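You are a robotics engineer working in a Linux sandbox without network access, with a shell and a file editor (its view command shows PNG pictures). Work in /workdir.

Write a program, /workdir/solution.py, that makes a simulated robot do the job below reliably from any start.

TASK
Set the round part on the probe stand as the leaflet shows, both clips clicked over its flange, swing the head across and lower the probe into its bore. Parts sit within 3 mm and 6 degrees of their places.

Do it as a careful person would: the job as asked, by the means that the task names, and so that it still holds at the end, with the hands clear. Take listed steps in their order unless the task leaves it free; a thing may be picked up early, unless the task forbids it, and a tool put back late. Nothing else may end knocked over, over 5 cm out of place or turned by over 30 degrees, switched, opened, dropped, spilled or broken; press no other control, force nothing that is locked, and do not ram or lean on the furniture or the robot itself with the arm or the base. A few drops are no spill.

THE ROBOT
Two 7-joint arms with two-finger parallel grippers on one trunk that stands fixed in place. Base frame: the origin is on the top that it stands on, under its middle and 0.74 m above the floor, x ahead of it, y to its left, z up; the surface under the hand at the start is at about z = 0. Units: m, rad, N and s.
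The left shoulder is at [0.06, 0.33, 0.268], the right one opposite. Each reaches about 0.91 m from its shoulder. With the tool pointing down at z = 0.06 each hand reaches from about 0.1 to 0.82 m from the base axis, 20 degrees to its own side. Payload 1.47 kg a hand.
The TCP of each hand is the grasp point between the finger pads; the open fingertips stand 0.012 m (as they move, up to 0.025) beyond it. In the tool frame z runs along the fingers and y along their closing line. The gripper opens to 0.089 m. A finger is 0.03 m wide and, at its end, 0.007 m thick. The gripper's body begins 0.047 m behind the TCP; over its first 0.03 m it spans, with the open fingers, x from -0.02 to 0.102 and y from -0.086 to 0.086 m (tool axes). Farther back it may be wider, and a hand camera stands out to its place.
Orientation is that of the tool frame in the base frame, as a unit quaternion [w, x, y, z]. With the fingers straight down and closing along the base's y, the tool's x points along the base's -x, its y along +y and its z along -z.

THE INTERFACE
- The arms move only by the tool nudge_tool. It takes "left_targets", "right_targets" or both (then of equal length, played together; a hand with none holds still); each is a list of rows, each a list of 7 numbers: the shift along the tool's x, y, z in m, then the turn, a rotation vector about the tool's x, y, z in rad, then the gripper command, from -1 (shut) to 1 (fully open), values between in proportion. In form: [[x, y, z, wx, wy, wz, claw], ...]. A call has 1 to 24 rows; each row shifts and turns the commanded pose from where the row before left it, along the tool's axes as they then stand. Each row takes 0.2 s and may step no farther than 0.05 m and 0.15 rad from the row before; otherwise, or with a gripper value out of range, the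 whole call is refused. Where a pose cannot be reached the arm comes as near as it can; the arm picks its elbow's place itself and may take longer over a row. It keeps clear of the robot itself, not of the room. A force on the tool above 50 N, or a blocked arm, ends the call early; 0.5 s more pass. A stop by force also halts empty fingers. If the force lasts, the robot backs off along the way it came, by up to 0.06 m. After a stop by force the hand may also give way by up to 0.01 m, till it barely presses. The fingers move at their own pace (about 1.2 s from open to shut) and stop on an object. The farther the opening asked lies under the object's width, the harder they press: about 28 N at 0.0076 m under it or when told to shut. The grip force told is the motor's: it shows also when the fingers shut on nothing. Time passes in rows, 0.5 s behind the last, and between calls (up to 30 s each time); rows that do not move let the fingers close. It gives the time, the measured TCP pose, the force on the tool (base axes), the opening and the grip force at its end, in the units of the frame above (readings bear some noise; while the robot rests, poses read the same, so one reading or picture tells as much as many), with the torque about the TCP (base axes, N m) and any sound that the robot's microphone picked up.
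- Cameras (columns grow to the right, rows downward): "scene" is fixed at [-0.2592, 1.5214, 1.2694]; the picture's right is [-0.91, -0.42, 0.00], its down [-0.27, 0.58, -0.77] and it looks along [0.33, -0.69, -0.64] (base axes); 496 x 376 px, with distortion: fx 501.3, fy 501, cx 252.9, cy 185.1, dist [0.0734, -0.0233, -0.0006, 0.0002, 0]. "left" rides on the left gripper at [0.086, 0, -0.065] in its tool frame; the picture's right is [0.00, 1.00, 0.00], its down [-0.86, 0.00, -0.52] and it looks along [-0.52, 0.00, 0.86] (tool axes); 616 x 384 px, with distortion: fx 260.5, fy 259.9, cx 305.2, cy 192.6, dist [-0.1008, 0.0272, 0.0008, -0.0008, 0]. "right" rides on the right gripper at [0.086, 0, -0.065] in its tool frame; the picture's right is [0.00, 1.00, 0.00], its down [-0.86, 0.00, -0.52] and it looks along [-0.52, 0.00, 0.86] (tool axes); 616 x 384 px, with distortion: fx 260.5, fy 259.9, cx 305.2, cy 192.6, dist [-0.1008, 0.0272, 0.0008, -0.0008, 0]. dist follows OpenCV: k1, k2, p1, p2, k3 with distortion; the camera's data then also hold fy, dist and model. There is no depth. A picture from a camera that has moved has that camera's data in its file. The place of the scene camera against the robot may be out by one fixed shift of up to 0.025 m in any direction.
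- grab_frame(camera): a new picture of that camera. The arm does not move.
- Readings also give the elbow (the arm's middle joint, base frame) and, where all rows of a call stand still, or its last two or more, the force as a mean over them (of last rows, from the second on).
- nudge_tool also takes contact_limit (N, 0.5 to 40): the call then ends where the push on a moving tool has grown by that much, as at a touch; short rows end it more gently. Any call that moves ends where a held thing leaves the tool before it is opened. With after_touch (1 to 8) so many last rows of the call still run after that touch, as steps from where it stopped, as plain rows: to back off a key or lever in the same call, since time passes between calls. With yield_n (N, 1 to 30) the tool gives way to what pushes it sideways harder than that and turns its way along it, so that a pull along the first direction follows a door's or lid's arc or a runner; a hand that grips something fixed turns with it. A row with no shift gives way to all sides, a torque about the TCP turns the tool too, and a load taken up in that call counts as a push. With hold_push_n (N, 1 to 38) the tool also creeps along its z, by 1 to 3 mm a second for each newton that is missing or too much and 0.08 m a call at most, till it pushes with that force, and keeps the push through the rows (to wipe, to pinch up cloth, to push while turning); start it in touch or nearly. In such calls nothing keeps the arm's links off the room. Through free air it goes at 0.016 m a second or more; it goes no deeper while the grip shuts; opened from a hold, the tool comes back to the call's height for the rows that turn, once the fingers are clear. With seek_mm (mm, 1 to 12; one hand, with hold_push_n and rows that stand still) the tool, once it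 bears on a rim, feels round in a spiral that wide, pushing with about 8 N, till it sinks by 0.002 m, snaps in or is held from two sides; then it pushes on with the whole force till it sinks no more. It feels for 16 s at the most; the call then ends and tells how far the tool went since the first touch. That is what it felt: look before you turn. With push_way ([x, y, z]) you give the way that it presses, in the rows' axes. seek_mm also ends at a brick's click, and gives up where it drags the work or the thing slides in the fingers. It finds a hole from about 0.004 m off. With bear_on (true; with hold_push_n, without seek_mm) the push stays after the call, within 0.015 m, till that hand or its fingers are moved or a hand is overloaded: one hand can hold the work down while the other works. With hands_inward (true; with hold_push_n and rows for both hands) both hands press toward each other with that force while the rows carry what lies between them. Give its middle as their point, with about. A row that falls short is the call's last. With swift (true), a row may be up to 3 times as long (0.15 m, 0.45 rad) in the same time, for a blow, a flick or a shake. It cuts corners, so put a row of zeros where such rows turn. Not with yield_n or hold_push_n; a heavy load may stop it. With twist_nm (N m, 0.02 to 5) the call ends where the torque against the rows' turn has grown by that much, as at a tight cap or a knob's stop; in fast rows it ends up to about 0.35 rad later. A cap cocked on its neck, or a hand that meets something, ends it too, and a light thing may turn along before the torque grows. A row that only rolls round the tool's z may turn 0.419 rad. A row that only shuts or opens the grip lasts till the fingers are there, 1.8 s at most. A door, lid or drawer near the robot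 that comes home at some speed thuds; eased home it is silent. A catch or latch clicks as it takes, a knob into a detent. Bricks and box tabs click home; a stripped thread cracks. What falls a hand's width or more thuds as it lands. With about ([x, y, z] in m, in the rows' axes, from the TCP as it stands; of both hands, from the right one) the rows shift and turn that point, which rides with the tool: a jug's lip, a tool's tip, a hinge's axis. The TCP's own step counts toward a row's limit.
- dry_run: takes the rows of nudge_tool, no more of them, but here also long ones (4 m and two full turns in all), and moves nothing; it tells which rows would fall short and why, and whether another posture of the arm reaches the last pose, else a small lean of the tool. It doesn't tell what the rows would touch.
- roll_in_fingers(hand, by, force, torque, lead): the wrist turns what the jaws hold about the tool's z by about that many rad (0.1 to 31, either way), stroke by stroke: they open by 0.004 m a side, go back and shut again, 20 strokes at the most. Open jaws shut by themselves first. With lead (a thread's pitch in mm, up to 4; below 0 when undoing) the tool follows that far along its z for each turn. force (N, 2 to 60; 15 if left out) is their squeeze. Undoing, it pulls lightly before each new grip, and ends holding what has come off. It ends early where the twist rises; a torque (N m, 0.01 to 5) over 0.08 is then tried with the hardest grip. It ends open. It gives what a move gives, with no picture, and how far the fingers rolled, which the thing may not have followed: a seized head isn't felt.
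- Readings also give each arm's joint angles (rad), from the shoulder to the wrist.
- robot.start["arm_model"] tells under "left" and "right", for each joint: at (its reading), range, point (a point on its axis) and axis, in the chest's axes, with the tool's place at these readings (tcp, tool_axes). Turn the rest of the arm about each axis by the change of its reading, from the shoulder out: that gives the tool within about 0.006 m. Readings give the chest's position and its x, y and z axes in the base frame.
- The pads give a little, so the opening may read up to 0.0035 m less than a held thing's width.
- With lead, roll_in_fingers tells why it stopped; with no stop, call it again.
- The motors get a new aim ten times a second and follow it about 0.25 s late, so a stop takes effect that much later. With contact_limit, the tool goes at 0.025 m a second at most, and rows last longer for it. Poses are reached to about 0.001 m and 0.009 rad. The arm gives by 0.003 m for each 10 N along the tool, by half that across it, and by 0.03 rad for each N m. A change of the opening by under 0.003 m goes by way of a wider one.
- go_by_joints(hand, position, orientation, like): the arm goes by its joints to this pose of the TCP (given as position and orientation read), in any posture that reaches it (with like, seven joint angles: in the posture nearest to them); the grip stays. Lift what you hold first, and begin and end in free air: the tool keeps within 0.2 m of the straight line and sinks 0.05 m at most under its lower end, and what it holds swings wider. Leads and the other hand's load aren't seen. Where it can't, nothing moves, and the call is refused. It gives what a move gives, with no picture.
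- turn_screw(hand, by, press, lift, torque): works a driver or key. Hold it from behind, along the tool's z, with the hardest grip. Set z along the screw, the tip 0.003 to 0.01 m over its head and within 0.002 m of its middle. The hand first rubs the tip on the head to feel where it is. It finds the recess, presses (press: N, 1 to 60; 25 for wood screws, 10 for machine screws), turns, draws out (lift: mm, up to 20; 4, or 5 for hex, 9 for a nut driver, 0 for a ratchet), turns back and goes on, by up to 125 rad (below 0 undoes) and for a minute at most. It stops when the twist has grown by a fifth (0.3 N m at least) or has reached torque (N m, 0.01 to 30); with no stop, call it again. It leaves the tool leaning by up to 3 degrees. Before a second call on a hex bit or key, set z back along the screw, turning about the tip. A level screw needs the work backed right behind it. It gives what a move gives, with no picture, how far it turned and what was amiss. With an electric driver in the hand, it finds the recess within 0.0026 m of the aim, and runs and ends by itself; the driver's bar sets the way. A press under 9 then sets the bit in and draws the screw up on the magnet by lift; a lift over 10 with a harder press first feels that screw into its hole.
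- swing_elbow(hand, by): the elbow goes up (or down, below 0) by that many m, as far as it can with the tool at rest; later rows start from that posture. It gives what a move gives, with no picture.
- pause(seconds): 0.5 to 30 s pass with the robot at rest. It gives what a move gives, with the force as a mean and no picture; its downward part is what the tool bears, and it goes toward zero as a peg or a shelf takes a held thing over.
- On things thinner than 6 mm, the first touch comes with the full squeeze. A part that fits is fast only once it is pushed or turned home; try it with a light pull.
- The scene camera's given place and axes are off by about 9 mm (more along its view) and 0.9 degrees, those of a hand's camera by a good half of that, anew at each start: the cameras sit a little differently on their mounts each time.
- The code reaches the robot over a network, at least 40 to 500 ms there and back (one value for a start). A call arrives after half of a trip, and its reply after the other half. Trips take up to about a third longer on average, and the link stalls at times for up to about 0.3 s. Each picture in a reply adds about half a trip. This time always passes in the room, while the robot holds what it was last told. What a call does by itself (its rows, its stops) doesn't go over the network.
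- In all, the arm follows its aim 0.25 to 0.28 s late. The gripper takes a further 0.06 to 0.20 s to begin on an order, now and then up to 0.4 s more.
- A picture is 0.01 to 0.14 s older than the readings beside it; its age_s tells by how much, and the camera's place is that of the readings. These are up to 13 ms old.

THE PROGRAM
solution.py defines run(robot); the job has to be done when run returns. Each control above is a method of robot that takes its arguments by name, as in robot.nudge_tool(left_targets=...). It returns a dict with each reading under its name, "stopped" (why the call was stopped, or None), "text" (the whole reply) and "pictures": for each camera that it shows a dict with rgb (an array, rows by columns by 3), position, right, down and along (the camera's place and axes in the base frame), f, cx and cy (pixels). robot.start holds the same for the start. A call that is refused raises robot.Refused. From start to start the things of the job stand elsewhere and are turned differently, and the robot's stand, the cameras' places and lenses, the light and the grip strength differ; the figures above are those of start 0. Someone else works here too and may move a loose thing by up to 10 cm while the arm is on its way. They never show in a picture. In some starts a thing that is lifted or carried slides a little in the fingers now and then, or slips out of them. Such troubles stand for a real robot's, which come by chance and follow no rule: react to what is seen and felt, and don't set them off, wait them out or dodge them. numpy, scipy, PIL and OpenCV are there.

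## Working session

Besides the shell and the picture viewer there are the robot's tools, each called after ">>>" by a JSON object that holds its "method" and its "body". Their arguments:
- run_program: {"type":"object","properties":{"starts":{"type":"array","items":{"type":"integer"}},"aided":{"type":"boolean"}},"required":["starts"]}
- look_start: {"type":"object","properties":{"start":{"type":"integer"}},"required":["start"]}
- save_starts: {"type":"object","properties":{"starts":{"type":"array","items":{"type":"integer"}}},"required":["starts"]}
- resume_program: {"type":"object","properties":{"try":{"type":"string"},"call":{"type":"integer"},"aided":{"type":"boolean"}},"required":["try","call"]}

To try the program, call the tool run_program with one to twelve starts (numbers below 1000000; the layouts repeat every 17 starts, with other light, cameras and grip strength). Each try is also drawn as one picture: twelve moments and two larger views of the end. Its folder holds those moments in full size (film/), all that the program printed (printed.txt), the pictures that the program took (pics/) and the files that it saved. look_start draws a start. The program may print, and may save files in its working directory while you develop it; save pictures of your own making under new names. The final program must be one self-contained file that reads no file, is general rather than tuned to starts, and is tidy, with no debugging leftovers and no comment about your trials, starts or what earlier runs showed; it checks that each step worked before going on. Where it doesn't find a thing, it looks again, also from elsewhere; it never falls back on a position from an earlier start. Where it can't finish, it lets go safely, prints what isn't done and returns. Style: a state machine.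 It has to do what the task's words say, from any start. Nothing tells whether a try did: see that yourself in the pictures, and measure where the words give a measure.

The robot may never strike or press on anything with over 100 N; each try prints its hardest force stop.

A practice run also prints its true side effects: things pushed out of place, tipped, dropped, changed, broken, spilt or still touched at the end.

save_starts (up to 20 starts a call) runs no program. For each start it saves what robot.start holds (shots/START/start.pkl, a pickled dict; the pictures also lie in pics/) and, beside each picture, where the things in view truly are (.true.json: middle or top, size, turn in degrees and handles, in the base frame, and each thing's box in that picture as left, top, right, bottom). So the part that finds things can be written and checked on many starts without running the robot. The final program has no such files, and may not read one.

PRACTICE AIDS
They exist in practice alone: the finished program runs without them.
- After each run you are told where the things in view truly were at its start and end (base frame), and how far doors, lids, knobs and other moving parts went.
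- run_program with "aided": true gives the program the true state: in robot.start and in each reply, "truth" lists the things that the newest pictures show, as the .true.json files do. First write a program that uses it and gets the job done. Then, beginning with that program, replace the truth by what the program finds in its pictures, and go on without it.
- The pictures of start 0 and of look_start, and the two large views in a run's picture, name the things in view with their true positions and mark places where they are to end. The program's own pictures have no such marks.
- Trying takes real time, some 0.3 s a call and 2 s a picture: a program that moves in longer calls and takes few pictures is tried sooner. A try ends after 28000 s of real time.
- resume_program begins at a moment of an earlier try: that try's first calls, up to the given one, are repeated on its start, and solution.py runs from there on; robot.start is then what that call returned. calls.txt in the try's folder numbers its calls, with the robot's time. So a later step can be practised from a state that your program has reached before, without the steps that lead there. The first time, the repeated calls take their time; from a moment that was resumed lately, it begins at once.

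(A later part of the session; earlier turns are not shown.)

```bash
cd /workdir && cat src/f_vision.py
```

```text
# ---------------------------------------------------------------- seeing

class Camera:
    """A hand camera: its lens, how it truly sits on its mount, and how the table looks to it."""

    def __init__(self, data):
        self.focal, self.centre = np.array([data["f"], data["fy"]]), np.array([data["cx"], data["cy"]])
        self.distortion = np.array(data["dist"])
        self.size = np.array(data["rgb"].shape[1::-1])
        self.correction = np.eye(4)
        self.gains, self.table_green = np.ones(3), 0.055
        coarse = np.indices(self.size // 4).T * 4 + 1.5
        flat = cv2.undistortPoints(((coarse - self.centre) / self.focal).reshape(-1, 1, 2), np.eye(3), self.distortion)
        rays = np.dstack([flat.reshape(coarse.shape), np.ones(coarse.shape[:2])])
        self.rays = rays / length(rays)[..., None]

    def project(self, points):
        """Pixels of points in the camera's own axes."""
        depth = np.maximum(points[..., 2], 1e-3)
        x, y = (points[..., 0] / depth).clip(-3, 3), (points[..., 1] / depth).clip(-3, 3)
        k1, k2, p1, p2, k3 = self.distortion
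        square = x * x + y * y
        scale = np.where(points[..., 2] > 1e-3, 1 + square * (k1 + square * (k2 + square * k3)), 1e3)
        bent = [x * scale + 2 * p1 * x * y + p2 * (square + 2 * x * x),
                y * scale + 2 * p2 * x * y + p1 * (square + 2 * y * y)]
        return np.stack(bent, -1) * self.focal + self.centre

    def learn_table(self, pictures):
        """Take the greenest of the common colours for the table, and balance the colours on it."""
        rgb = np.vstack([cv2.GaussianBlur(p.rgb, (0, 0), 1.5)[::3, ::3].reshape(-1, 3) for p in pictures])
        red, green, blue = np.log(rgb[(rgb.min(1) > 40) & (rgb.max(1) < 245)]).T
        tint = np.stack([green - (red + blue) / 2, red - blue], 1)
        counts, greens, warmths = np.histogram2d(*tint.T, (np.arange(-0.2, 0.3, 0.004), np.arange(-0.6, 0.6, 0.008)))
        counts = ndimage.gaussian_filter(counts, 2)
        peaks = np.argwhere((counts == ndimage.maximum_filter(counts, 7)) & (counts > 0.25 * counts.max()))
        peak = np.array([greens[peaks[-1, 0]], warmths[peaks[-1, 1]]])
        greenness, warmth = np.median(tint[(np.abs(tint - peak) < (0.02, 0.05)).all(1)], 0)
        self.gains = np.exp([-warmth / 2, -greenness, warmth / 2]).astype(np.float32)
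        self.table_green = float(np.clip(greenness - np.median(tint[tint[:, 0] < greenness - 0.03, 0]), 0.04, 0.08))


class Picture:
    """A picture with the camera's place; what the robot's own spheres cover counts as unseen."""

    def __init__(self, camera, data, blockers):
        self.camera, self.rgb = camera, data["rgb"].astype(np.float32)
        self.stated = shift(data["position"])
        self.stated[:3, :3] = Rotation.from_matrix(np.stack([data["right"], data["down"], data["along"]], 1)).as_matrix()
        centres = apply(inverse(self.pose), blockers[:, :3])
        tangents = np.sqrt(np.maximum(np.square(centres).sum(1) - np.square(blockers[:, 3] + 2 * MM), 1e-6))
        self.open = ~(camera.rays @ centres.T > tangents).any(2)
        self.open[[0, -1]] = self.open[:, [0, -1]] = False

    @property
    def pose(self):
        return self.stated @ self.camera.correction

    @property
    def eye(self):
        return self.pose[:3, 3]

    def project(self, points):
        return self.camera.project(apply(inverse(self.pose), points))

    def shows(self, pixels):
        column, row = np.moveaxis((pixels.clip(0, self.camera.size - 1) / 4).astype(int), -1, 0)
        return self.open[row, column]

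    @cached_property
    def channels(self):
        """Brightness (1 on the table), greenness (0 on grey things, 1 on the table), warmth and redness."""
        rgb = cv2.GaussianBlur(self.rgb, (0, 0), 0.6) * self.camera.gains
        red, green, blue = np.moveaxis(rgb, -1, 0)
        bright = (red + green + blue) / 3 + 3
        greenness = cv2.GaussianBlur(green - (red + blue) / 2, (0, 0), 1.0) / self.camera.table_green + bright
        is_table = (np.abs(greenness / bright - 1) < 0.4) & (np.abs(red - blue) < 0.06 * bright) & (bright > 50)
        level = np.percentile(bright[is_table], 60) if is_table.mean() > 0.02 else np.float32(125)
        return bright / level, greenness / level, ((red + green) / 2 - blue) / level, (red - green) / level

    @cached_property
    def colours(self):
        """For each colour, how surely each pixel shows it (0 to 1)."""
        bright, green, warm, red = self.channels
        green, warm, red = green / bright, warm / (bright + 0.1), red / (bright + 0.1)
        plain = ramp(np.abs(warm), 0.3, 0.15)
        dark_line = ramp(bright / cv2.morphologyEx(bright, cv2.MORPH_CLOSE, np.ones((7, 7))), 0.88, 0.74)
        table = (ramp(green, 0.3, 0.7) * ramp(np.abs(warm), 0.2, 0.1) * ramp(bright, 0.3, 0.45) * ramp(bright, 1.6, 1.4)
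                 * (1 - dark_line))
        grey = plain * ramp(green, 0.8, 0.4)
        dark, pale = ramp(bright, 0.95, 0.65) * (1 - table) * plain, grey * ramp(bright, 0.6, 1.0)
        maps = {"table": table, "other": 1 - table, "dark": dark, "light": ramp(bright, 0.4, 0.8),
                "pale": pale, "dull": 1 - pale, "slate": grey * ramp(warm, 0.02, -0.03) * ramp(bright, 0.4, 0.6),
                "glass": ramp(green, 0.4, 1.2) * plain,
                "pit": ramp(bright / cv2.medianBlur(cv2.blur(bright, (15, 15)), 3), 0.95, 0.6),
                "brass": ramp(warm, 0.12, 0.5) * ramp(red - 0.7 * warm, 0.12, 0),
                "red": ramp(red, 0.12, 0.55) * ramp(red - warm, -0.1, 0.1)}
        shown = np.kron(self.open, np.ones((4, 4), bool))
        return {name: np.where(shown, image, 0.3).astype(np.float16) for name, image in maps.items()}

    def colour_at(self, colour, points):
        pixels = (self.project(points) + 0.5).clip(0, self.camera.size - 1).astype(int)
        return self.colours[colour][pixels[..., 1], pixels[..., 0]].astype(np.float32)

    @cached_property
    def contrasts(self):
        """For each colour, an image that drops at the edge of a patch of that colour."""
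        bright, green, warm, red = self.channels
        return {"brass": warm, "red": red, "steel": -0.4 * green, "pale": bright - 0.3 * green,
                "light": bright, "dark": -bright}

    def outline(self, kind, pose):
        """Points along the thing's silhouette and marks: colour, points in its frame, pixels, outward normals, size."""
        pieces = [piece for piece in kind.shape.pieces if piece.colour]
        marks = [m for m in kind.marks if apply(inverse(pose), self.eye)[2] > m.heights[0]]
        hulls = []
        for piece in pieces + marks:
            pixels = self.project(apply(pose, piece.vertices))
            order = cv2.convexHull(pixels.astype(np.float32), returnPoints=False).ravel()
            sides = np.roll(pixels[order], -1, 0) - pixels[order]
            hulls.append((piece, order, pixels[order], sides[:, ::-1] * [1, -1] / (length(sides)[:, None] + 1e-9)))
        for index, (piece, order, corners, normals) in enumerate(hulls):
            run = np.concatenate([[0], np.cumsum(length(np.roll(corners, -1, 0) - corners))])
            if not 8 < run[-1] < 3000:
                continue
            where = np.interp(np.linspace(0, run[-1], int(np.clip(run[-1] / 2.5, 12, 70)), endpoint=False),
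                              run, np.arange(len(run)))
            side, part = where.astype(int), (where % 1)[:, None]
            points = piece.vertices[order[side]] * (1 - part) + piece.vertices[np.roll(order, -1)[side]] * part
            pixels = self.project(apply(pose, points))
            keep = self.shows(pixels)
            for other, _, other_corners, other_normals in hulls[:len(pieces) * (index < len(pieces))]:
                if other is not piece:
                    beyond = (pixels + 1.5 * normals[side])[:, None] - other_corners
                    keep &= (beyond * other_normals).sum(-1).max(1) > 0.5
            if keep.any():
                yield piece.colour, points[keep], pixels[keep], normals[side][keep], run[-1] / np.pi

    def edges(self, kind, pose, reach):
        """Outline points, their normals, the pixels where edges show within reach, and whether one does."""
        offsets = np.arange(-reach - 1.25, reach + 1.3, 0.5)
        found = [(np.zeros((0, 3)), np.zeros((0, 2)), np.zeros((0, 2)), np.zeros(0, bool))]
        for colour, points, pixels, normals, size in self.outline(kind, pose):
            if reach > 3 and size < 2 * reach:
                continue
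            across = (pixels[:, None] + offsets[:, None] * normals[:, None]).astype(np.float32)
            profile = cv2.remap(self.contrasts[colour], across, None, cv2.INTER_CUBIC)
            drop, at = profile[:, :-3] - profile[:, 3:], offsets[:-3] + 0.75
            best = (drop / (1 + 0.5 * (at / reach) ** 2))[:, 1:-1].argmax(1) + 1
            before, top, after = (drop[np.arange(len(drop)), best + k] for k in (-1, 0, 1))
            bend = np.minimum(before + after - 2 * top, -1e-6)
            offset = at[best] + 0.25 * ((before - after) / bend).clip(-2, 2)
            found.append((points, normals, pixels + offset[:, None] * normals, (top > 0.045) & (np.abs(offset) < reach)))
        return [np.concatenate(column) for column in zip(*found)]

    def support(self, kind, pose, within=1.0):
        """The share of the thing's outline along which the picture shows an edge."""
        points, normals, seen, shown = self.edges(kind, pose, 2.5)
        off = ((self.project(apply(pose, points)) - seen) * normals).sum(1)
        return (shown / (1 + (off / within) ** 4)).sum() / max(len(points), 25)


def likeness(samples, poses, pictures):
    """How well the colours fit (0 to 1), for each picture and pose."""
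    return np.array([np.mean([picture.colour_at(colour, apply(poses, points)).mean(-1)
                              for colour, points in samples.items()], 0) for picture in pictures])


def agreed_likeness(samples, poses, pictures):
    """The likeness mainly in the three pictures that fit best, as the others may have something in the way.

    Bare table seen where the thing's main colour should be counts against it in any picture.
    """
    scores = likeness(samples, poses, pictures)
    bare = likeness({"table": next(iter(samples.values()))}, poses, pictures)
    return 0.8 * np.sort(scores, 0)[-3:].mean(0) + 0.2 * scores.mean(0) - 0.4 * bare.max(0)


def looseness(kind):
    """How far a first guess of a pose may be off, along and about each of the thing's axes."""
    leans = bool(kind.waists)
    return np.array([1, 1, 1, leans, leans, not kind.is_round]) * np.repeat([4 * MM, 8 * DEG], 3)


def fit(kind, pose, pictures, reaches=(3, 2, 1.5), play=None, calibrate=False):
    """Move a pose until its outline lies on the pictures' edges; the camera's mount may be fitted along.

    Each of the six rows of play is one way, and how far, the pose may be off.
    """
    camera = pictures[0].camera
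    play = block_diag(np.diag(looseness(kind)) if play is None else play,
                      np.diag(np.repeat([4 * MM, 0.5 * DEG], 3) * calibrate))
    about, trials = shift(0, 0, kind.anchor), np.vstack([np.zeros(12), play * 0.01])
    for reach in reaches:
        rows = []
        for picture in pictures:
            points, normals, seen, shown = picture.edges(kind, pose, reach)
            views = inverse(picture.pose @ motion(trials[:, 6:])) @ pose @ about @ motion(trials[:, :6]) @ inverse(about)
            rows.append(((camera.project(apply(views, points[shown])) - seen[shown]) * normals[shown]).sum(-1))
        off = np.hstack(rows)
        slopes, step = (off[1:] - off[0]) / 0.01, np.zeros(12)
        for scale in reach * np.array([1, 0.7, 0.5, 0.35, 0.3, 0.3]):
            weighted = slopes / (1 + ((off[0] + step @ slopes) / scale) ** 2)
            step = -np.linalg.solve(weighted @ slopes.T + 2 * np.eye(12), weighted @ off[0])
        pose = pose @ about @ motion((step @ play)[:6]) @ inverse(about)
        camera.correction = camera.correction @ motion((step @ play)[6:])
    return pose


def calibrated(pose, near, far):
    """The stand's pose on the table, fitted together with the camera's mount."""
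    pose, play = shift(0, 0, -pose[2, 3]) @ pose, np.diag(looseness(STAND) * [1, 1, 0, 0, 0, 1])
    pose = fit(STAND, pose, near, (14, 8), play, calibrate=True)
    views = near + [picture for picture in far if likeness(STAND.samples, pose[None], [picture]) > 0.6]
    return fit(STAND, pose, views, (5, 3, 2, 1.5, 1.5), play, calibrate=True)


def settled(kind, pose, pictures):
    """A pose that is about on the table is set right onto it, squarely if it is nearly so, and fitted there."""
    axis = pose[:3, 2] * (UP if pose[2, 2] > np.cos(8 * DEG) else 1 - UP if kind.is_round and abs(pose[2, 2]) < 0.15 else 1)
    middle = apply(pose, kind.shape.middle)
    square = shift(middle) @ motion([0, 0, 0, *np.cross(pose[:3, 2], axis / length(axis))]) @ shift(-middle) @ pose
    gap = apply(square, kind.shape.vertices)[:, 2].min()
    if abs(gap) > 4 * MM:
        return pose
    x, y, z = square[:3, :3]
    play = block_diag(np.array([x, y, 0 * z]) * 3 * MM, np.array([0 * x, 0 * y, z]) * 4 * DEG)
    return fit(kind, shift(0, 0, -gap) @ square, pictures, (2, 1.5), play)


def rated(kind, pose, pictures):
    """The thing that fits the pictures near a pose; its quality tells how well it does."""
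    scores = likeness(kind.samples, pose[None], pictures)[:, 0]
    views = [pictures[k] for k in np.argsort(-scores)[:4] if scores[k] > max(0.55, 0.75 * scores.max())]
    if len(views) < 2:
        return Thing(kind, pose, 0.0)
    pose = fit(kind, pose, views)
    support = np.sort([view.support(kind, pose) for view in views])[-3:].mean()
    return Thing(kind, settled(kind, pose, views), support * agreed_likeness(kind.samples, pose[None], pictures)[0])


def is_gone(thing, pictures):
    """Whether a picture shows bare table where the thing should be."""
    return likeness({"table": next(iter(thing.kind.samples.values()))}, thing.pose[None], pictures).max() > 0.8


def likely_spots(kind, pictures, centre, radius):
    """Places within a circle where the pictures hint at a thing of this kind, the likeliest first."""
    pace = np.clip(kind.shape.reach / 12, 3 * MM, 9 * MM)
    span = np.arange(-radius, radius, pace)
    heights = np.arange(0.007, 0.08, 0.005) if kind.anchor else [0.0]
    spots = np.stack(np.meshgrid(centre[0] + span, centre[1] + span, heights), -1).reshape(-1, 3)
    spots = spots[length(spots[:, :2] - centre[:2]) < radius]
    if kind.anchor:
        middle = {colour: points[:1] for colour, points in kind.hint.items()}
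        spots = spots[np.sort(likeness(middle, shift(spots), pictures), 0)[-2:].mean(0) > 0.4]
    scores = agreed_likeness(kind.hint, shift(spots), pictures)
    spots = spots[np.argsort(-scores)[:(scores > 0.35).sum()]]
    while len(spots):
        yield spots[0]
        spots = spots[length(spots - spots[0]) > 0.6 * kind.shape.reach]


def guesses(kind, spot, pictures, random):
    """A few different poses near a spot whose colours fit well."""
    count = 4000 if kind.anchor else 40 if kind.is_round else 6000
    poses = shift(spot + random.normal(size=(count, 3)) * 0.09 * kind.shape.reach * [1, 1, kind.anchor > 0])
    if kind.anchor:
        poses[:, :3, :3] = Rotation.random(count, random).as_matrix()
    else:
        poses = poses @ turn(2, random.uniform(-np.pi, np.pi, count))
    about = shift(0, 0, kind.anchor)
    corners = kind.shape.vertices[::4]

    def merit(anchored):
        own = anchored.reshape(-1, 4, 4) @ inverse(about)
        sunk = ramp(apply(own, corners)[..., 2].min(1), -2 * MM, -12 * MM)
        return (agreed_likeness(kind.samples, own, pictures) - sunk).reshape(anchored.shape[:-2])

    poses = poses[np.argsort(-merit(poses))]
    directions = np.round(1.5 * poses[:, :3, 2 if kind.anchor else 0])
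    poses = poses[np.unique(directions, axis=0, return_index=True)[1]]
    play = looseness(kind) * (np.array([0.6, 0.6, 0.6, 2, 2, 2]) if kind.anchor else np.array([1, 1, 0, 0, 0, 1]))
    for scale in np.geomspace(1, 0.15, 10):
        steps = random.normal(size=(len(poses), 30, 6)) * play * scale * (np.arange(30) > 0)[:, None]
        tried = poses[:, None] @ motion(steps)
        merits = merit(tried)
        best = np.argsort(-merits.max(1))[:max(int(0.75 * len(poses)), 10)]
        poses = tried[best, merits[best].argmax(1)]
    if kind.anchor and kind.is_round:
        poses = np.stack([poses, poses @ turn(0, np.pi) @ shift(0, 0, 5 * MM)], 1).reshape(-1, 4, 4)
    axes, chosen = slice(2, 3) if kind.is_round else slice(0, 3), []
    for pose in poses:
        if all(np.abs(pose[:3, axes] - other[:3, axes]).max() > 0.5 for other in chosen):
            chosen.append(pose)
    return [pose @ inverse(about) for pose in chosen[:4]]


def find(kind, pictures, centre, radius, most=1):
    """Up to so many things of a kind within a circle, the one that fits the pictures best first."""
    random = np.random.default_rng(0)
    spots = itertools.islice(likely_spots(kind, pictures, centre, radius), 2 * most + 3)
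    found = [rated(kind, pose, pictures) for spot in spots for pose in guesses(kind, spot, pictures, random)]
    things = []
    for thing in sorted(found, key=lambda t: -t.quality):
        if thing.quality > 0.25 and not any(thing.overlaps(other) for other in things):
            things.append(thing)
    return things[:most]


def find_head(column, pictures):
    """The head as it stands on the column: swung by some angle and let down by some way."""
    poses = (column @ turn(2, np.arange(-4, 97, 2) * DEG)[:, None] @ shift(np.arange(0, -56, -5)[:, None] * MM * UP))
    poses = poses.reshape(-1, 4, 4)
    play = np.diag([0, 0, 6 * MM, 0, 0, 3 * DEG])
    pose = fit(HEAD, poses[likeness(HEAD.samples, poses, pictures).mean(0).argmax()], pictures, (10, 6, 3, 2), play)
    return Thing(HEAD, pose, np.mean([picture.support(HEAD, pose, within=2.5) for picture in pictures]))
```

```bash
cd /workdir && cat src/h_grasp.py
```

```text
# ---------------------------------------------------------------- choosing grips

SPINS = np.arange(24) * 15 * DEG
SLANTS = np.array([0, 30, -30, 55, -55, 78, -78]) * DEG


@dataclass
class Holds:
    """Tool poses in a thing's frame that pinch it (spins x holds), with each hold's tilt and how unsure it is."""
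    kind: Kind
    width: float
    poses: np.ndarray
    tilts: np.ndarray
    costs: np.ndarray

    @property
    def wings(self):
        """The pieces that stand out beyond what is pinched."""
        return [piece for piece in self.kind.shape.pieces if length(piece.vertices[:, :2]).max() > self.width / 2 + MM]


def pinches(kind, waist, frames, steepest):
    """The holds on a waist in each of some frames, with the tool tilted by up to so many degrees from its axis."""
    tilts, across, along = (grid.ravel() for grid in np.meshgrid(
        np.arange(-steepest, min(steepest + 1, 180), 10) * DEG, np.arange(-24, 25, 3) * MM,
        np.arange(-12, 20, 1.5) * MM, indexing="ij"))
    width, (low, high) = 2 * waist.radii[0], waist.heights
    tip = fingertip(width)
    poses = shift(0, 0, (low + high) / 2) @ turn(1, np.pi + tilts) @ shift(np.stack([across, 0 * across, along - tip], 1))
    line = apply(inverse(poses), np.linspace(low + MM, high - MM, 30)[:, None] * UP)
    inside = np.minimum(PAD_HALF_WIDTH - np.abs(line[..., 0]), tip - line[..., 2])
    bite = np.sqrt(ramp(inside, 0.5 * MM, 5 * MM)).mean(1) * (high - low - 2 * MM)
    costs, keep = (7 * MM / np.maximum(bite, MM)) ** 2 + 0.3 * (across / PAD_HALF_WIDTH) ** 2, bite > 3 * MM
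    return Holds(kind, width, frames[:, None] @ poses[keep], tilts[keep], costs[keep])


def holds_round(thing, waist, steepest):
    """The holds all round a waist; on a lying thing most of them close about level."""
    nearly_level = np.array([-10, -5, 5, 10, 170, 175, 185, 190]) * DEG
    spins = SPINS if thing.is_upright else np.concatenate([SPINS, nearly_level]) + heading(thing.pose[2, :2])
    return pinches(thing.kind, waist, turn(2, spins), steepest)


def all_holds(thing):
    """The holds that will do to carry a thing as it stands or lies, be it by its two ends."""
    if thing.is_upright:
        return [holds_round(thing, thing.kind.waists[0], 90)]
    half = thing.kind.shape.middle[2]
    ends = shift(0, 0, half) @ turn(0, np.array([-1, 1]) * np.pi / 2)
    return [*(holds_round(thing, waist, 180) for waist in thing.kind.waists),
            pinches(thing.kind, Round((-4, 4), half / MM), ends, 180)]


@dataclass
class Access:
    """One way for the hand to come to a thing or to its seat."""
    grip: np.ndarray        # the tool's pose there
    lift: np.ndarray        # the straight way from there into free air
    joints: np.ndarray      # the posture at the end of that way
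    hold: np.ndarray        # the tool's pose in the thing's frame
    width: float
    opening: float


class Accesses:
    """All the ways to have the fingers on a thing at one pose, with a cost for each spin and hold.

    The fingertips are checked for all of them at once, the hand and the arm only for those that come into question.
    A thing that may drop into its seat is held higher by as much as keeps the fingertips off the rim.
    """

    DOUBT = 0.15            # the cost of each check that is still to be made

    def __init__(self, pilot, world, holds, pose, play=3 * MM, slants=SLANTS, drop=0.0):
        self.pilot, self.holds, self.slants, self.opening = pilot, holds, slants, holds.width + 2 * play
        self.others, self.outline = world, apply(pose, holds.kind.shape.vertices[::2])
        self.world = world.altered(added=[Thing(Kind("wings", Shape(*holds.wings)), pose)] if holds.wings else [])
        self.opened, self.shut = finger_spheres(self.opening, fine=True), finger_spheres(holds.width, fine=True)
        self.hand = hand_spheres(self.opening)
        self.grips, self.lifts = pose @ holds.poses, np.zeros(holds.poses.shape[:2] + (3,))
        self.checks = np.zeros(holds.poses.shape[:2], int)
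        tips, open_tips = (part[(part[:, 3] < 2 * MM) & (np.abs(part[:, 0]) > 0.013)] for part in (self.shut, self.opened))
        raised = np.clip(pose[2, 3] + PEG_LENGTH + 3 * MM - lowest(self.grips, tips), 0, drop)
        self.grips[..., 2, 3] += raised
        above_table = np.minimum(2 * (lowest(self.grips, np.vstack([tips, open_tips])) - 0.4 * MM),
                                 lowest(self.grips, HAND_BODY) - 5 * MM)
        self.room = self.room_left(self.grips, np.minimum(above_table, 0.012), ((tips, MM),))
        lean = np.arccos(-self.grips[..., 2, 2].clip(-1, 1))
        self.costs = 0.3 * (lean / (45 * DEG)) ** 2 + 100 * raised + self.tightness(self.room) + 3 * self.DOUBT

    @staticmethod
    def tightness(room):
        return np.where(room > 0, 1.2 * MM / (np.abs(room) + 0.4 * MM), np.inf)

    def room_left(self, grips, room, parts):
        """What is left of the room once some more parts of the hand, each with its berth, have been checked."""
        room = room.copy()
        for part, berth in parts:
            left = room > 0
            if left.any():
                room[left] = np.minimum(room[left], self.world.clearance(grips[left], part) - berth)
        return room

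    def can_leave(self, lift):
        """Whether the thing itself comes no nearer to its neighbours on this way; out of a hole it leads straight up."""
        room = self.others.distance(self.outline + np.linspace(0, 1, 7)[:, None, None] * lift, 0.01).min(1)
        return room.min() > min(room[0] - MM, 4 * MM) and (room[0] > -4 * MM or lift[2] > 0.99 * length(lift))

    def body_costs(self, group):
        """What it costs in addition to have room for the gripper's body."""
        grips, before = self.grips[group], self.room[group]
        room = np.where(self.pilot.kinematics.hand_room(grips, self.hand) > MM, before, 0)
        self.room[group] = self.room_left(grips, room, ((HAND_BODY, 4 * MM),))
        return self.tightness(self.room[group]) - self.tightness(before)

    def way_costs(self, group):
        """What it costs in addition to have room for the fingers and a way out, in the plane between the pads."""
        grips = self.grips[group]
        room = self.room_left(grips, self.room[group], ((self.opened, MM), (self.shut, MM)))
        lifts, best = np.zeros((len(grips), 3)), np.full(len(grips), np.inf)
        level = np.cross(UP, grips[0, :3, 1])
        level /= length(level) + 1e-9
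        for slant in self.slants:
            lift = np.cos(slant) * np.cross(grips[0, :3, 1], level) + np.sin(slant) * level
            lift, extra = lift * (0.045 + 0.02 * abs(np.sin(slant))), 0.3 * slant ** 2
            left = np.where(self.tightness(room) + extra < best, room, 0)
            if not (left > 0).any() or lift[2] < 0.01 or not self.can_leave(lift):
                continue
            left[self.pilot.kinematics.hand_room(shift(lift) @ grips, self.hand) < MM] = 0
            for share, berth in ((1, 7 * MM), (0.7, 4 * MM), (0.4, 4 * MM), (0.2, 4 * MM)):
                left = self.room_left(shift(share * lift) @ grips, left, ((HAND_BODY, berth), (self.opened, MM)))
            costs = self.tightness(left) + extra
            lifts[costs < best], best = lift, np.minimum(costs, best)
        self.lifts[group] = lifts
        return best - self.tightness(self.room[group])

    def checked(self, spin, hold):
        """The access, if all has been checked for it; otherwise one more check is made, for it and its like."""
        grip, lift, done = self.grips[spin, hold], self.lifts[spin, hold], self.checks[spin, hold]
        alike = (self.holds.tilts == self.holds.tilts[hold]) & np.isfinite(self.costs[spin]) & (self.checks[spin] == done)
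        if done == 0:
            costs = self.body_costs((spin, alike))
        elif done == 1:
            alike &= length(self.grips[spin, :, :3, 3] - grip[:3, 3]) < 8 * MM
            costs = self.way_costs((spin, alike))
        else:
            posture = self.pilot.posture([shift(lift) @ grip, grip], self.hand)
            if posture and done > 2:
                return Access(grip, lift, posture[1], self.holds.poses[spin, hold], self.holds.width, self.opening)
            costs = max(posture[0] - 0.5, 0) if posture else np.inf
        self.costs[spin, alike] += costs - self.DOUBT
        self.checks[spin, alike] += 1
        return None

    def best(self):
        """The cheapest access, if there is any."""
        while np.isfinite(self.costs.min()):
            access = self.checked(*np.unravel_index(self.costs.argmin(), self.costs.shape))
            if access:
                return access
        return None


def accesses_to(seat, pilot, world, holds):
    """A thing goes straight down into a hole; onto the table it may come at a slant."""
    return Accesses(pilot, world, holds, seat.pose, slants=SLANTS[:1] if seat.depth else SLANTS, drop=seat.drop)


@dataclass
class Transfer:
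    cost: float
    pick: Access
    put: Access
    goal: Seat


def best_transfer(picks, puts, goal, limit):
    """The cheapest pair of accesses with one hold; None if there is none under the limit."""
    while True:
        totals = picks.costs + (puts.costs.min(0) if goal.any_spin else puts.costs) + picks.holds.costs
        spin, hold = np.unravel_index(totals.argmin(), totals.shape)
        if not totals[spin, hold] < limit:
            return None
        pick = picks.checked(spin, hold)
        put = pick and puts.checked(puts.costs[:, hold].argmin() if goal.any_spin else spin, hold)
        if put:
            return Transfer(totals[spin, hold], pick, put, goal)


class Planner:
    """Chooses the next move of a thing: to its seat, upright into the holder, or to a better place on the table."""

    LIMIT, FAIR, HOLDER_TOLL, TABLE_TOLL = 16.0, 5.0, 0.7, 1.0

    def __init__(self, pilot, thing, seat, play, whim=0.0):
        self.pilot, self.world, self.thing, self.play, self.whim = pilot, pilot.world.altered([thing]), thing, play, whim
        self.holds = holds_round(thing, thing.kind.waists[0], 90)
        goals = [(0.0, seat)]
        if thing.kind.anchor and not thing.is_upright:
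            goals += [(self.HOLDER_TOLL, hole) for holder in self.world.things if holder.kind is HOLDER
                      for hole in holes_of(holder, thing.kind) if not any(map(hole.is_taken_by, self.world.things))]
        self.goals = [(toll, goal, accesses_to(goal, pilot, self.world, self.holds)) for toll, goal in goals]

    def picks(self, holds, pose):
        """The accesses for picking the thing up; a whim makes a new attempt differ from the last."""
        picks = Accesses(self.pilot, self.world, holds, pose, self.play)
        picks.costs += self.whim * self.pilot.random.uniform(-1, 1, (len(holds.poses), 1))
        return picks

    def best(self):
        direct = self.onward(self.thing.pose, self.LIMIT)
        if direct and direct.cost < self.FAIR:
            return direct
        return self.detour(direct.cost - self.TABLE_TOLL) or direct if direct else self.detour()

    def onward(self, pose, limit):
        """The best transfer from a pose into a hole."""
        picks, best = self.picks(self.holds, pose), None
        for toll, goal, puts in self.goals:
            transfer = best_transfer(picks, puts, goal, limit - toll)
            if transfer:
                limit = transfer.cost = transfer.cost + toll
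                best = transfer
        return best

    def open_spots(self):
        """A few open places on the table that the arm reaches with ease."""
        spots = self.world.clutter.ground[::2, ::2].reshape(-1, 3)
        low, high = (self.world.distance(spots + z * UP, 0.16) for z in (0.015, 0.16))
        reach = length(spots - self.pilot.kinematics.base[:3, 3])
        costs = (3 * ramp(low, 0.08, 0.04) + 2 * ramp(high, 0.16, 0.06) + 3 * ramp(reach, 0.3, 0.16)
                 + 3 * ramp(reach, 0.42, 0.56) + 2 * length(spots - self.thing.middle))
        costs[low < self.thing.kind.shape.reach + 0.008] = np.inf
        for _ in range(3):
            if np.isfinite(costs.min()):
                yield spots[costs.argmin()]
                costs[length(spots - spots[costs.argmin()]) < 0.08] = np.inf

    def resting_places(self):
        """Seats on the table with the thing lying as it does now, its top end more or less toward the arm."""
        thing = self.thing
        centred = shift(-thing.middle * [1, 1, 0]) @ thing.pose
        for spot in self.open_spots():
            if thing.is_upright and thing.kind.is_round:
                yield Seat("the table", thing.kind, shift(spot) @ centred)
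                continue
            toward_arm = heading(self.pilot.kinematics.base[:3, 3] - spot) - heading(thing.pose[:3, 2])
            for aside in np.array([0, 45, -45, 90, -90]) * DEG:
                yield Seat("the table", thing.kind, shift(spot) @ turn(2, toward_arm + aside) @ centred, any_spin=False)

    def detour(self, limit=1.5 * LIMIT):
        """The best transfer to a place on the table from which there is a good way on."""
        picks = [self.picks(holds, self.thing.pose) for holds in all_holds(self.thing)]
        picks, best = [accesses for accesses in picks if accesses.best()], None
        for goal in self.resting_places() if picks else ():
            onward = self.onward(goal.pose, min(limit - 1.5, self.LIMIT))
            for accesses in picks if onward else ():
                puts = accesses_to(goal, self.pilot, self.world, accesses.holds)
                transfer = best_transfer(accesses, puts, goal, limit - onward.cost)
                if transfer:
                    best, limit = transfer, transfer.cost + onward.cost
            if best and limit < best.cost + self.FAIR:
                break
        return best


def knob_access(pilot, head, way):
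    """A grip on the head's knob from above with which the hand can follow the head through some poses."""
    width, lift, options = 2 * KNOB.radii[0], 0.045 * UP, []
    hand, world = hand_spheres(width + 0.024), pilot.world.altered([head])
    for spin in SPINS:
        hold = shift(KNOB.at + (KNOB.heights[0] + 0.012 + fingertip(width)) * UP) @ turn(2, spin) @ turn(1, np.pi)
        grips = np.array([shift(lift) @ way[0], *way, shift(lift) @ way[-1]]) @ hold
        posture = world.clearance(grips, hand).min() > 6 * MM and pilot.posture(grips, hand)
        if posture:
            access = Access(grips[1], lift, posture[1], hold, width, width + 0.024)
            options.append((posture[0] + 0.3 * abs(np.cos(spin)), access))
    if not options:
        raise NoWay("the hand cannot get at the head's knob")
    return min(options, key=lambda option: option[0])[1]
```

>>> {"method": "run_program", "body": {"starts": [36,38,39,43]}}

```text
start 36: the program ran to its end; ended at 1358 s after 882 calls; force stops 0; side effects: pr clip0 is still touched; picture: runs/023_start36/film.png
truly, at the start (base frame, m): glass insert middle [0.136, 0.204, 0.007], turned -99.0 degrees; round part middle [0.36, 0.503, 0.012], turned 99.0 degrees; centring pin middle [0.169, 0.31, 0.019], turned 12.0 degrees; centring pin middle [0.387, 0.225, 0.019], turned -104.0 degrees; centring pin middle [0.365, 0.064, 0.019], turned -96.0 degrees; stage clip middle [0.172, 0.401, 0.007], turned 133.0 degrees; stage clip middle [0.401, 0.148, 0.007], turned -169.0 degrees; leaflet middle [0.581, 0.202, 0.133], turned -78.0 degrees; swivel column middle [0.386, 0.318, 0.118], turned to 0.1 degrees (shut 0.0, open 90.0); datum ball middle [0.166, 0.604, 0.031], turned 90.0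 degrees; datum ball middle [0.22, 0.604, 0.031], turned 90.0 degrees; pin holder middle [0.269, 0.14, 0.01], turned -90.0 degrees; leaflet middle [0.392, 0.785, 0.133], turned -90.0 degrees; small probe head middle [0.37, 0.4, 0.2], slid to 0.0 (shut 0.0, open 0.05); inspection pallet middle [0.159, 0.785, 0.037], turned -90.0 degrees; blue mandrel middle [0.112, 0.604, 0.025], turned 90.0 degrees
truly, at the end (base frame, m): glass insert middle [0.264, 0.318, 0.042], turned 3.0 degrees; round part middle [0.264, 0.319, 0.061], turned 9.0 degrees; centring pin middle [0.239, 0.293, 0.047], turned 75.0 degrees; centring pin middle [0.299, 0.318, 0.047], turned -166.0 degrees; centring pin middle [0.238, 0.344, 0.047], turned 66.0 degrees; stage clip middle [0.246, 0.101, 0.084], turned 149.0 degrees; stage clip middle [0.264, 0.359, 0.052], turned 0.0 degrees; pin holder middle [0.269, 0.14, 0.01], turned -90.0 degrees; blue bezel middle [0.276, -0.112, 0.004], turned -90.0 degrees; swivel column middle [0.386, 0.318, 0.118], turned to -0.0 degrees (shut 0.0, open 90.0); clear window ring middle [0.436, -0.129, 0.004], turned 90.0 degrees; leaflet middle [0.581, 0.202, 0.133], turned -78.0 degrees; small probe head middle [0.37, 0.4, 0.2], slid to -0.0 (shut 0.0, open 0.05); lamp housing middle [0.292, -0.315, 0.037], turned -90.0 degrees
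truly, parts that move: swivel column turns from 0 (shut) to 90 (open) degrees: 0.1 at the start, -0 to 0.1 on the way, -0 at the end; small probe head slides from 0 (shut) to 50 (open) mm: 0 at the start, 0 to 0 on the way, -0 at the end
setback: the arm does not keep to its route
setback: the hand cannot bring the centring pin to its place
setback: the arm does not keep to its route
setback: the arm does not keep to its route
setback: the arm does not keep to its route
setback: the arm does not keep to its route
setback: the hand cannot bring the clip to its place
setback: the hand cannot bring the clip to its place
setback: the hand cannot bring the clip to its place
setback: the hand cannot bring the clip to its place
setback: the hand cannot bring the clip to its place
setback: the hand cannot bring the clip to its place
setback: the hand cannot bring the clip to its place
setback: the hand cannot bring the clip to its place
setback: the hand cannot bring the clip to its place
setback: the hand cannot bring the clip to its place
setback: the hand cannot bring the clip to its place
setback: the hand cannot bring the clip to its place
setback: the hand cannot bring the clip to its place
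setback: the hand cannot bring the clip to its place
setback: the hand cannot bring the clip to its place
setback: the hand cannot bring the clip to its place
setback: the hand cannot bring the clip to its place
setback: the hand cannot bring the clip to its place
setback: the hand cannot bring the clip to its place
setback: the hand cannot bring the clip to its place
setback: the hand cannot bring the clip to its place
setback: the hand cannot bring the clip to its place
not done: setting the right clip, swinging the head across and lowering the probe
real 1717 cpu 201 seated 6

start 38: the program ran to its end; ended at 1517 s after 993 calls; force stops 0; side effects: pr clip0 is still touched; picture: runs/023_start38/film.png
truly, at the start (base frame, m): glass insert middle [0.092, 0.66, 0.007], turned 59.0 degrees; round part middle [0.118, 0.519, 0.012], turned -26.0 degrees; centring pin middle [0.285, 0.243, 0.019], turned 30.0 degrees; centring pin middle [0.232, 0.607, 0.019], turned -133.0 degrees; centring pin middle [0.343, 0.246, 0.019], turned 81.0 degrees; stage clip middle [0.166, 0.419, 0.007], turned 115.0 degrees; stage clip middle [0.408, 0.371, 0.007], turned -109.0 degrees; clear window ring middle [0.436, 0.071, 0.004], turned 90.0 degrees; blue mandrel middle [0.058, 0.75, 0.025], turned 90.0 degrees; blue mandrel middle [0.112, 0.75, 0.025], turned 90.0 degrees; blue mandrel middle [0.058, 0.804, 0.025], turned 90.0 degrees; datum ball middle [0.166, 0.75, 0.031], turned 90.0 degrees; blue mandrel middle [0.112, 0.804, 0.025], turned 90.0 degrees; datum ball middle [0.166, 0.804, 0.031], turned 90.0 degrees; leaflet middle [0.623, -0.115, 0.133], turned -90.0 degrees; carrying knob middle [-0.01, 0.818, 0.02], turned 90.0 degrees
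truly, at the end (base frame, m): glass insert middle [0.264, 0.517, 0.042], turned 142.0 degrees; round part middle [0.264, 0.518, 0.061], turned 111.0 degrees; centring pin middle [0.238, 0.493, 0.047], turned 122.0 degrees; centring pin middle [0.238, 0.543, 0.047], turned -94.0 degrees; centring pin middle [0.299, 0.518, 0.047], turned -167.0 degrees; stage clip middle [0.16, 0.424, 0.066], turned 73.0 degrees; stage clip middle [0.408, 0.371, 0.007], turned -109.0 degrees; pin holder middle [0.269, 0.34, 0.01], turned -90.0 degrees; swivel column middle [0.386, 0.518, 0.118], turned to 0.0 degrees (shut 0.0, open 90.0); small probe head middle [0.37, 0.6, 0.2], slid to 0.0 (shut 0.0, open 0.05); datum ball middle [0.166, 0.75, 0.031], turned 90.0 degrees; blue mandrel middle [0.112, 0.75, 0.025], turned 90.0 degrees; blue mandrel middle [0.058, 0.75, 0.025], turned 90.0 degrees; mandrel holder middle [0.139, 0.777, 0.01], turned -90.0 degrees; datum ball middle [0.166, 0.804, 0.031], turned 90.0 degrees; blue mandrel middle [0.112, 0.804, 0.025], turned 90.0 degrees
truly, parts that move: small probe head slides from 0 (shut) to 50 (open) mm: 0 at the start, 0 to 0 on the way, 0 at the end; swivel column turns from 0 (shut) to 90 (open) degrees: 0 at the start, 0 to 0 on the way, 0 at the end
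setback: the hand is caught
setback: no centring pin is to be seen
setback: the clip does not click home
setback: the arm does not keep to its route
setback: the arm does not keep to its route
setback: the arm does not keep to its route
setback: the arm does not keep to its route
setback: the arm does not keep to its route
setback: the arm does not keep to its route
setback: the arm does not keep to its route
setback: the arm does not keep to its route
setback: the arm does not keep to its route
setback: the arm does not keep to its route
setback: the arm does not keep to its route
setback: the arm does not keep to its route
setback: the arm does not keep to its route
not done: setting the left clip, setting the right clip, swinging the head across and lowering the probe
real 1682 cpu 161 seated 5

start 39: the program ran to its end; ended at 178 s after 80 calls; force stops 0; side effects: pr glass is still touched; picture: runs/023_start39/film.png
truly, at the start (base frame, m): glass insert middle [0.112, 0.231, 0.007], turned 2.0 degrees; round part middle [0.357, 0.496, 0.012], turned -131.0 degrees; centring pin middle [0.417, 0.164, 0.019], turned -115.0 degrees; centring pin middle [0.163, 0.271, 0.019], turned 70.0 degrees; centring pin middle [0.097, 0.116, 0.019], turned -163.0 degrees; stage clip middle [0.361, 0.089, 0.007], turned -101.0 degrees; stage clip middle [0.162, 0.159, 0.007], turned 26.0 degrees; small probe head middle [0.37, 0.4, 0.2], slid to 0.0 (shut 0.0, open 0.05); swivel column middle [0.386, 0.318, 0.118], turned to 0.0 degrees (shut 0.0, open 90.0); datum ball middle [0.22, 0.604, 0.031], turned 90.0 degrees; leaflet middle [0.392, 0.785, 0.133], turned -90.0 degrees; leaflet middle [0.571, 0.224, 0.133], turned -87.0 degrees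; pin holder middle [0.269, 0.14, 0.01], turned -90.0 degrees; mandrel holder middle [0.139, 0.577, 0.01], turned -90.0 degrees; clear window ring middle [0.436, -0.129, 0.004], turned 90.0 degrees; blue bezel middle [0.276, -0.112, 0.004], turned -90.0 degrees
truly, at the end (base frame, m): glass insert middle [0.264, 0.318, 0.081], turned -15.0 degrees; round part middle [0.357, 0.496, 0.012], turned -131.0 degrees; centring pin middle [0.417, 0.164, 0.019], turned -115.0 degrees; centring pin middle [0.163, 0.271, 0.019], turned 70.0 degrees; centring pin middle [0.097, 0.116, 0.019], turned -163.0 degrees; stage clip middle [0.361, 0.089, 0.007], turned -101.0 degrees; stage clip middle [0.162, 0.159, 0.007], turned 26.0 degrees; swivel column middle [0.386, 0.318, 0.118], turned to 0.0 degrees (shut 0.0, open 90.0); small probe head middle [0.37, 0.4, 0.2], slid to 0.0 (shut 0.0, open 0.05); pin holder middle [0.269, 0.14, 0.01], turned -90.0 degrees; datum ball middle [0.166, 0.55, 0.031], turned 90.0 degrees; blue mandrel middle [0.112, 0.55, 0.025], turned 90.0 degrees; datum ball middle [0.22, 0.604, 0.031], turned 90.0 degrees; mandrel holder middle [0.139, 0.577, 0.01], turned -90.0 degrees; datum ball middle [0.166, 0.604, 0.031], turned 90.0 degrees; leaflet middle [0.571, 0.224, 0.133], turned -87.0 degrees
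truly, parts that move: small probe head slides from 0 (shut) to 50 (open) mm: 0 at the start, 0 to 0 on the way, 0 at the end; swivel column turns from 0 (shut) to 90 (open) degrees: 0 at the start, 0 to 0 on the way, 0 at the end
setback: the arm does not keep to its route
setback: the hand cannot bring the glass insert to its place
setback: the hand cannot bring the glass insert to its place
setback: the hand cannot bring the glass insert to its place
setback: the hand cannot bring the glass insert to its place
setback: the hand cannot bring the glass insert to its place
setback: the hand cannot bring the glass insert to its place
setback: the hand cannot bring the glass insert to its place
setback: the hand cannot bring the glass insert to its place
setback: the hand cannot bring the glass insert to its place
setback: the hand cannot bring the glass insert to its place
setback: the hand cannot bring the glass insert to its place
setback: the hand cannot bring the glass insert to its place
setback: the hand cannot bring the glass insert to its place
not done: setting the glass insert, setting centring pin 1, setting centring pin 2, setting centring pin 3, setting the round part, setting the left clip, setting the right clip, swinging the head across and lowering the probe
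real 262 cpu 55 seated 0

start 43: the program ran to its end; ended at 624 s after 328 calls; force stops 0; side effects: pr clip0 is still touched; picture: runs/023_start43/film.png
truly, at the start (base frame, m): glass insert middle [0.332, 0.7, 0.007], turned 154.0 degrees; round part middle [0.118, 0.499, 0.012], turned 167.0 degrees; centring pin middle [0.24, 0.425, 0.019], turned 40.0 degrees; centring pin middle [0.193, 0.333, 0.019], turned -72.0 degrees; centring pin middle [0.388, 0.38, 0.019], turned 106.0 degrees; stage clip middle [0.403, 0.42, 0.007], turned 63.0 degrees; stage clip middle [0.197, 0.258, 0.007], turned -84.0 degrees; clear window ring middle [0.436, 0.071, 0.004], turned 90.0 degrees; blue mandrel middle [0.058, 0.75, 0.025], turned 90.0 degrees; leaflet middle [0.623, -0.115, 0.133], turned -90.0 degrees; blue mandrel middle [0.112, 0.75, 0.025], turned 90.0 degrees; blue bezel middle [0.276, 0.088, 0.004], turned -90.0 degrees; blue mandrel middle [0.058, 0.804, 0.025], turned 90.0 degrees; datum ball middle [0.166, 0.75, 0.031], turned 90.0 degrees; blue mandrel middle [0.112, 0.804, 0.025], turned 90.0 degrees; datum ball middle [0.166, 0.804, 0.031], turned 90.0 degrees
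truly, at the end (base frame, m): glass insert middle [0.263, 0.517, 0.042], turned 136.0 degrees; round part middle [0.263, 0.518, 0.061], turned -175.0 degrees; centring pin middle [0.3, 0.518, 0.047], turned 125.0 degrees; centring pin middle [0.238, 0.493, 0.047], turned -73.0 degrees; centring pin middle [0.239, 0.543, 0.047], turned 102.0 degrees; stage clip middle [0.411, 0.392, 0.051], turned 44.0 degrees; stage clip middle [0.197, 0.258, 0.007], turned -84.0 degrees; swivel column middle [0.386, 0.518, 0.118], turned to 0.0 degrees (shut 0.0, open 90.0); pin holder middle [0.28, 0.32, 0.01], turned -82.0 degrees; leaflet middle [0.561, 0.361, 0.133], turned -88.0 degrees; small probe head middle [0.37, 0.6, 0.2], slid to 0.0 (shut 0.0, open 0.05); clear window ring middle [0.436, 0.071, 0.004], turned 90.0 degrees; blue bezel middle [0.276, 0.088, 0.004], turned -90.0 degrees; datum ball middle [0.166, 0.75, 0.031], turned 90.0 degrees; datum ball middle [0.22, 0.804, 0.031], turned 90.0 degrees
truly, parts that move: small probe head slides from 0 (shut) to 50 (open) mm: 0 at the start, 0 to 0 on the way, 0 at the end; swivel column turns from 0 (shut) to 90 (open) degrees: 0 at the start, 0 to 0 on the way, 0 at the end
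setback: the hand cannot bring the centring pin to its place
setback: the fingers touched something on their way to the centring pin
setback: the hand cannot bring the clip to its place
setback: the hand cannot bring the clip to its place
setback: the hand cannot bring the clip to its place
setback: the hand cannot bring the clip to its place
setback: the hand cannot bring the clip to its place
setback: the hand cannot bring the clip to its place
setback: the hand cannot bring the clip to its place
setback: the hand cannot bring the clip to its place
setback: the hand cannot bring the clip to its place
setback: the hand cannot bring the clip to its place
setback: the hand cannot bring the clip to its place
setback: the hand cannot bring the clip to its place
setback: the hand cannot bring the clip to its place
setback: the hand cannot bring the clip to its place
not done: setting the left clip, setting the right clip, swinging the head across and lowering the probe
real 760 cpu 89 seated 5
```

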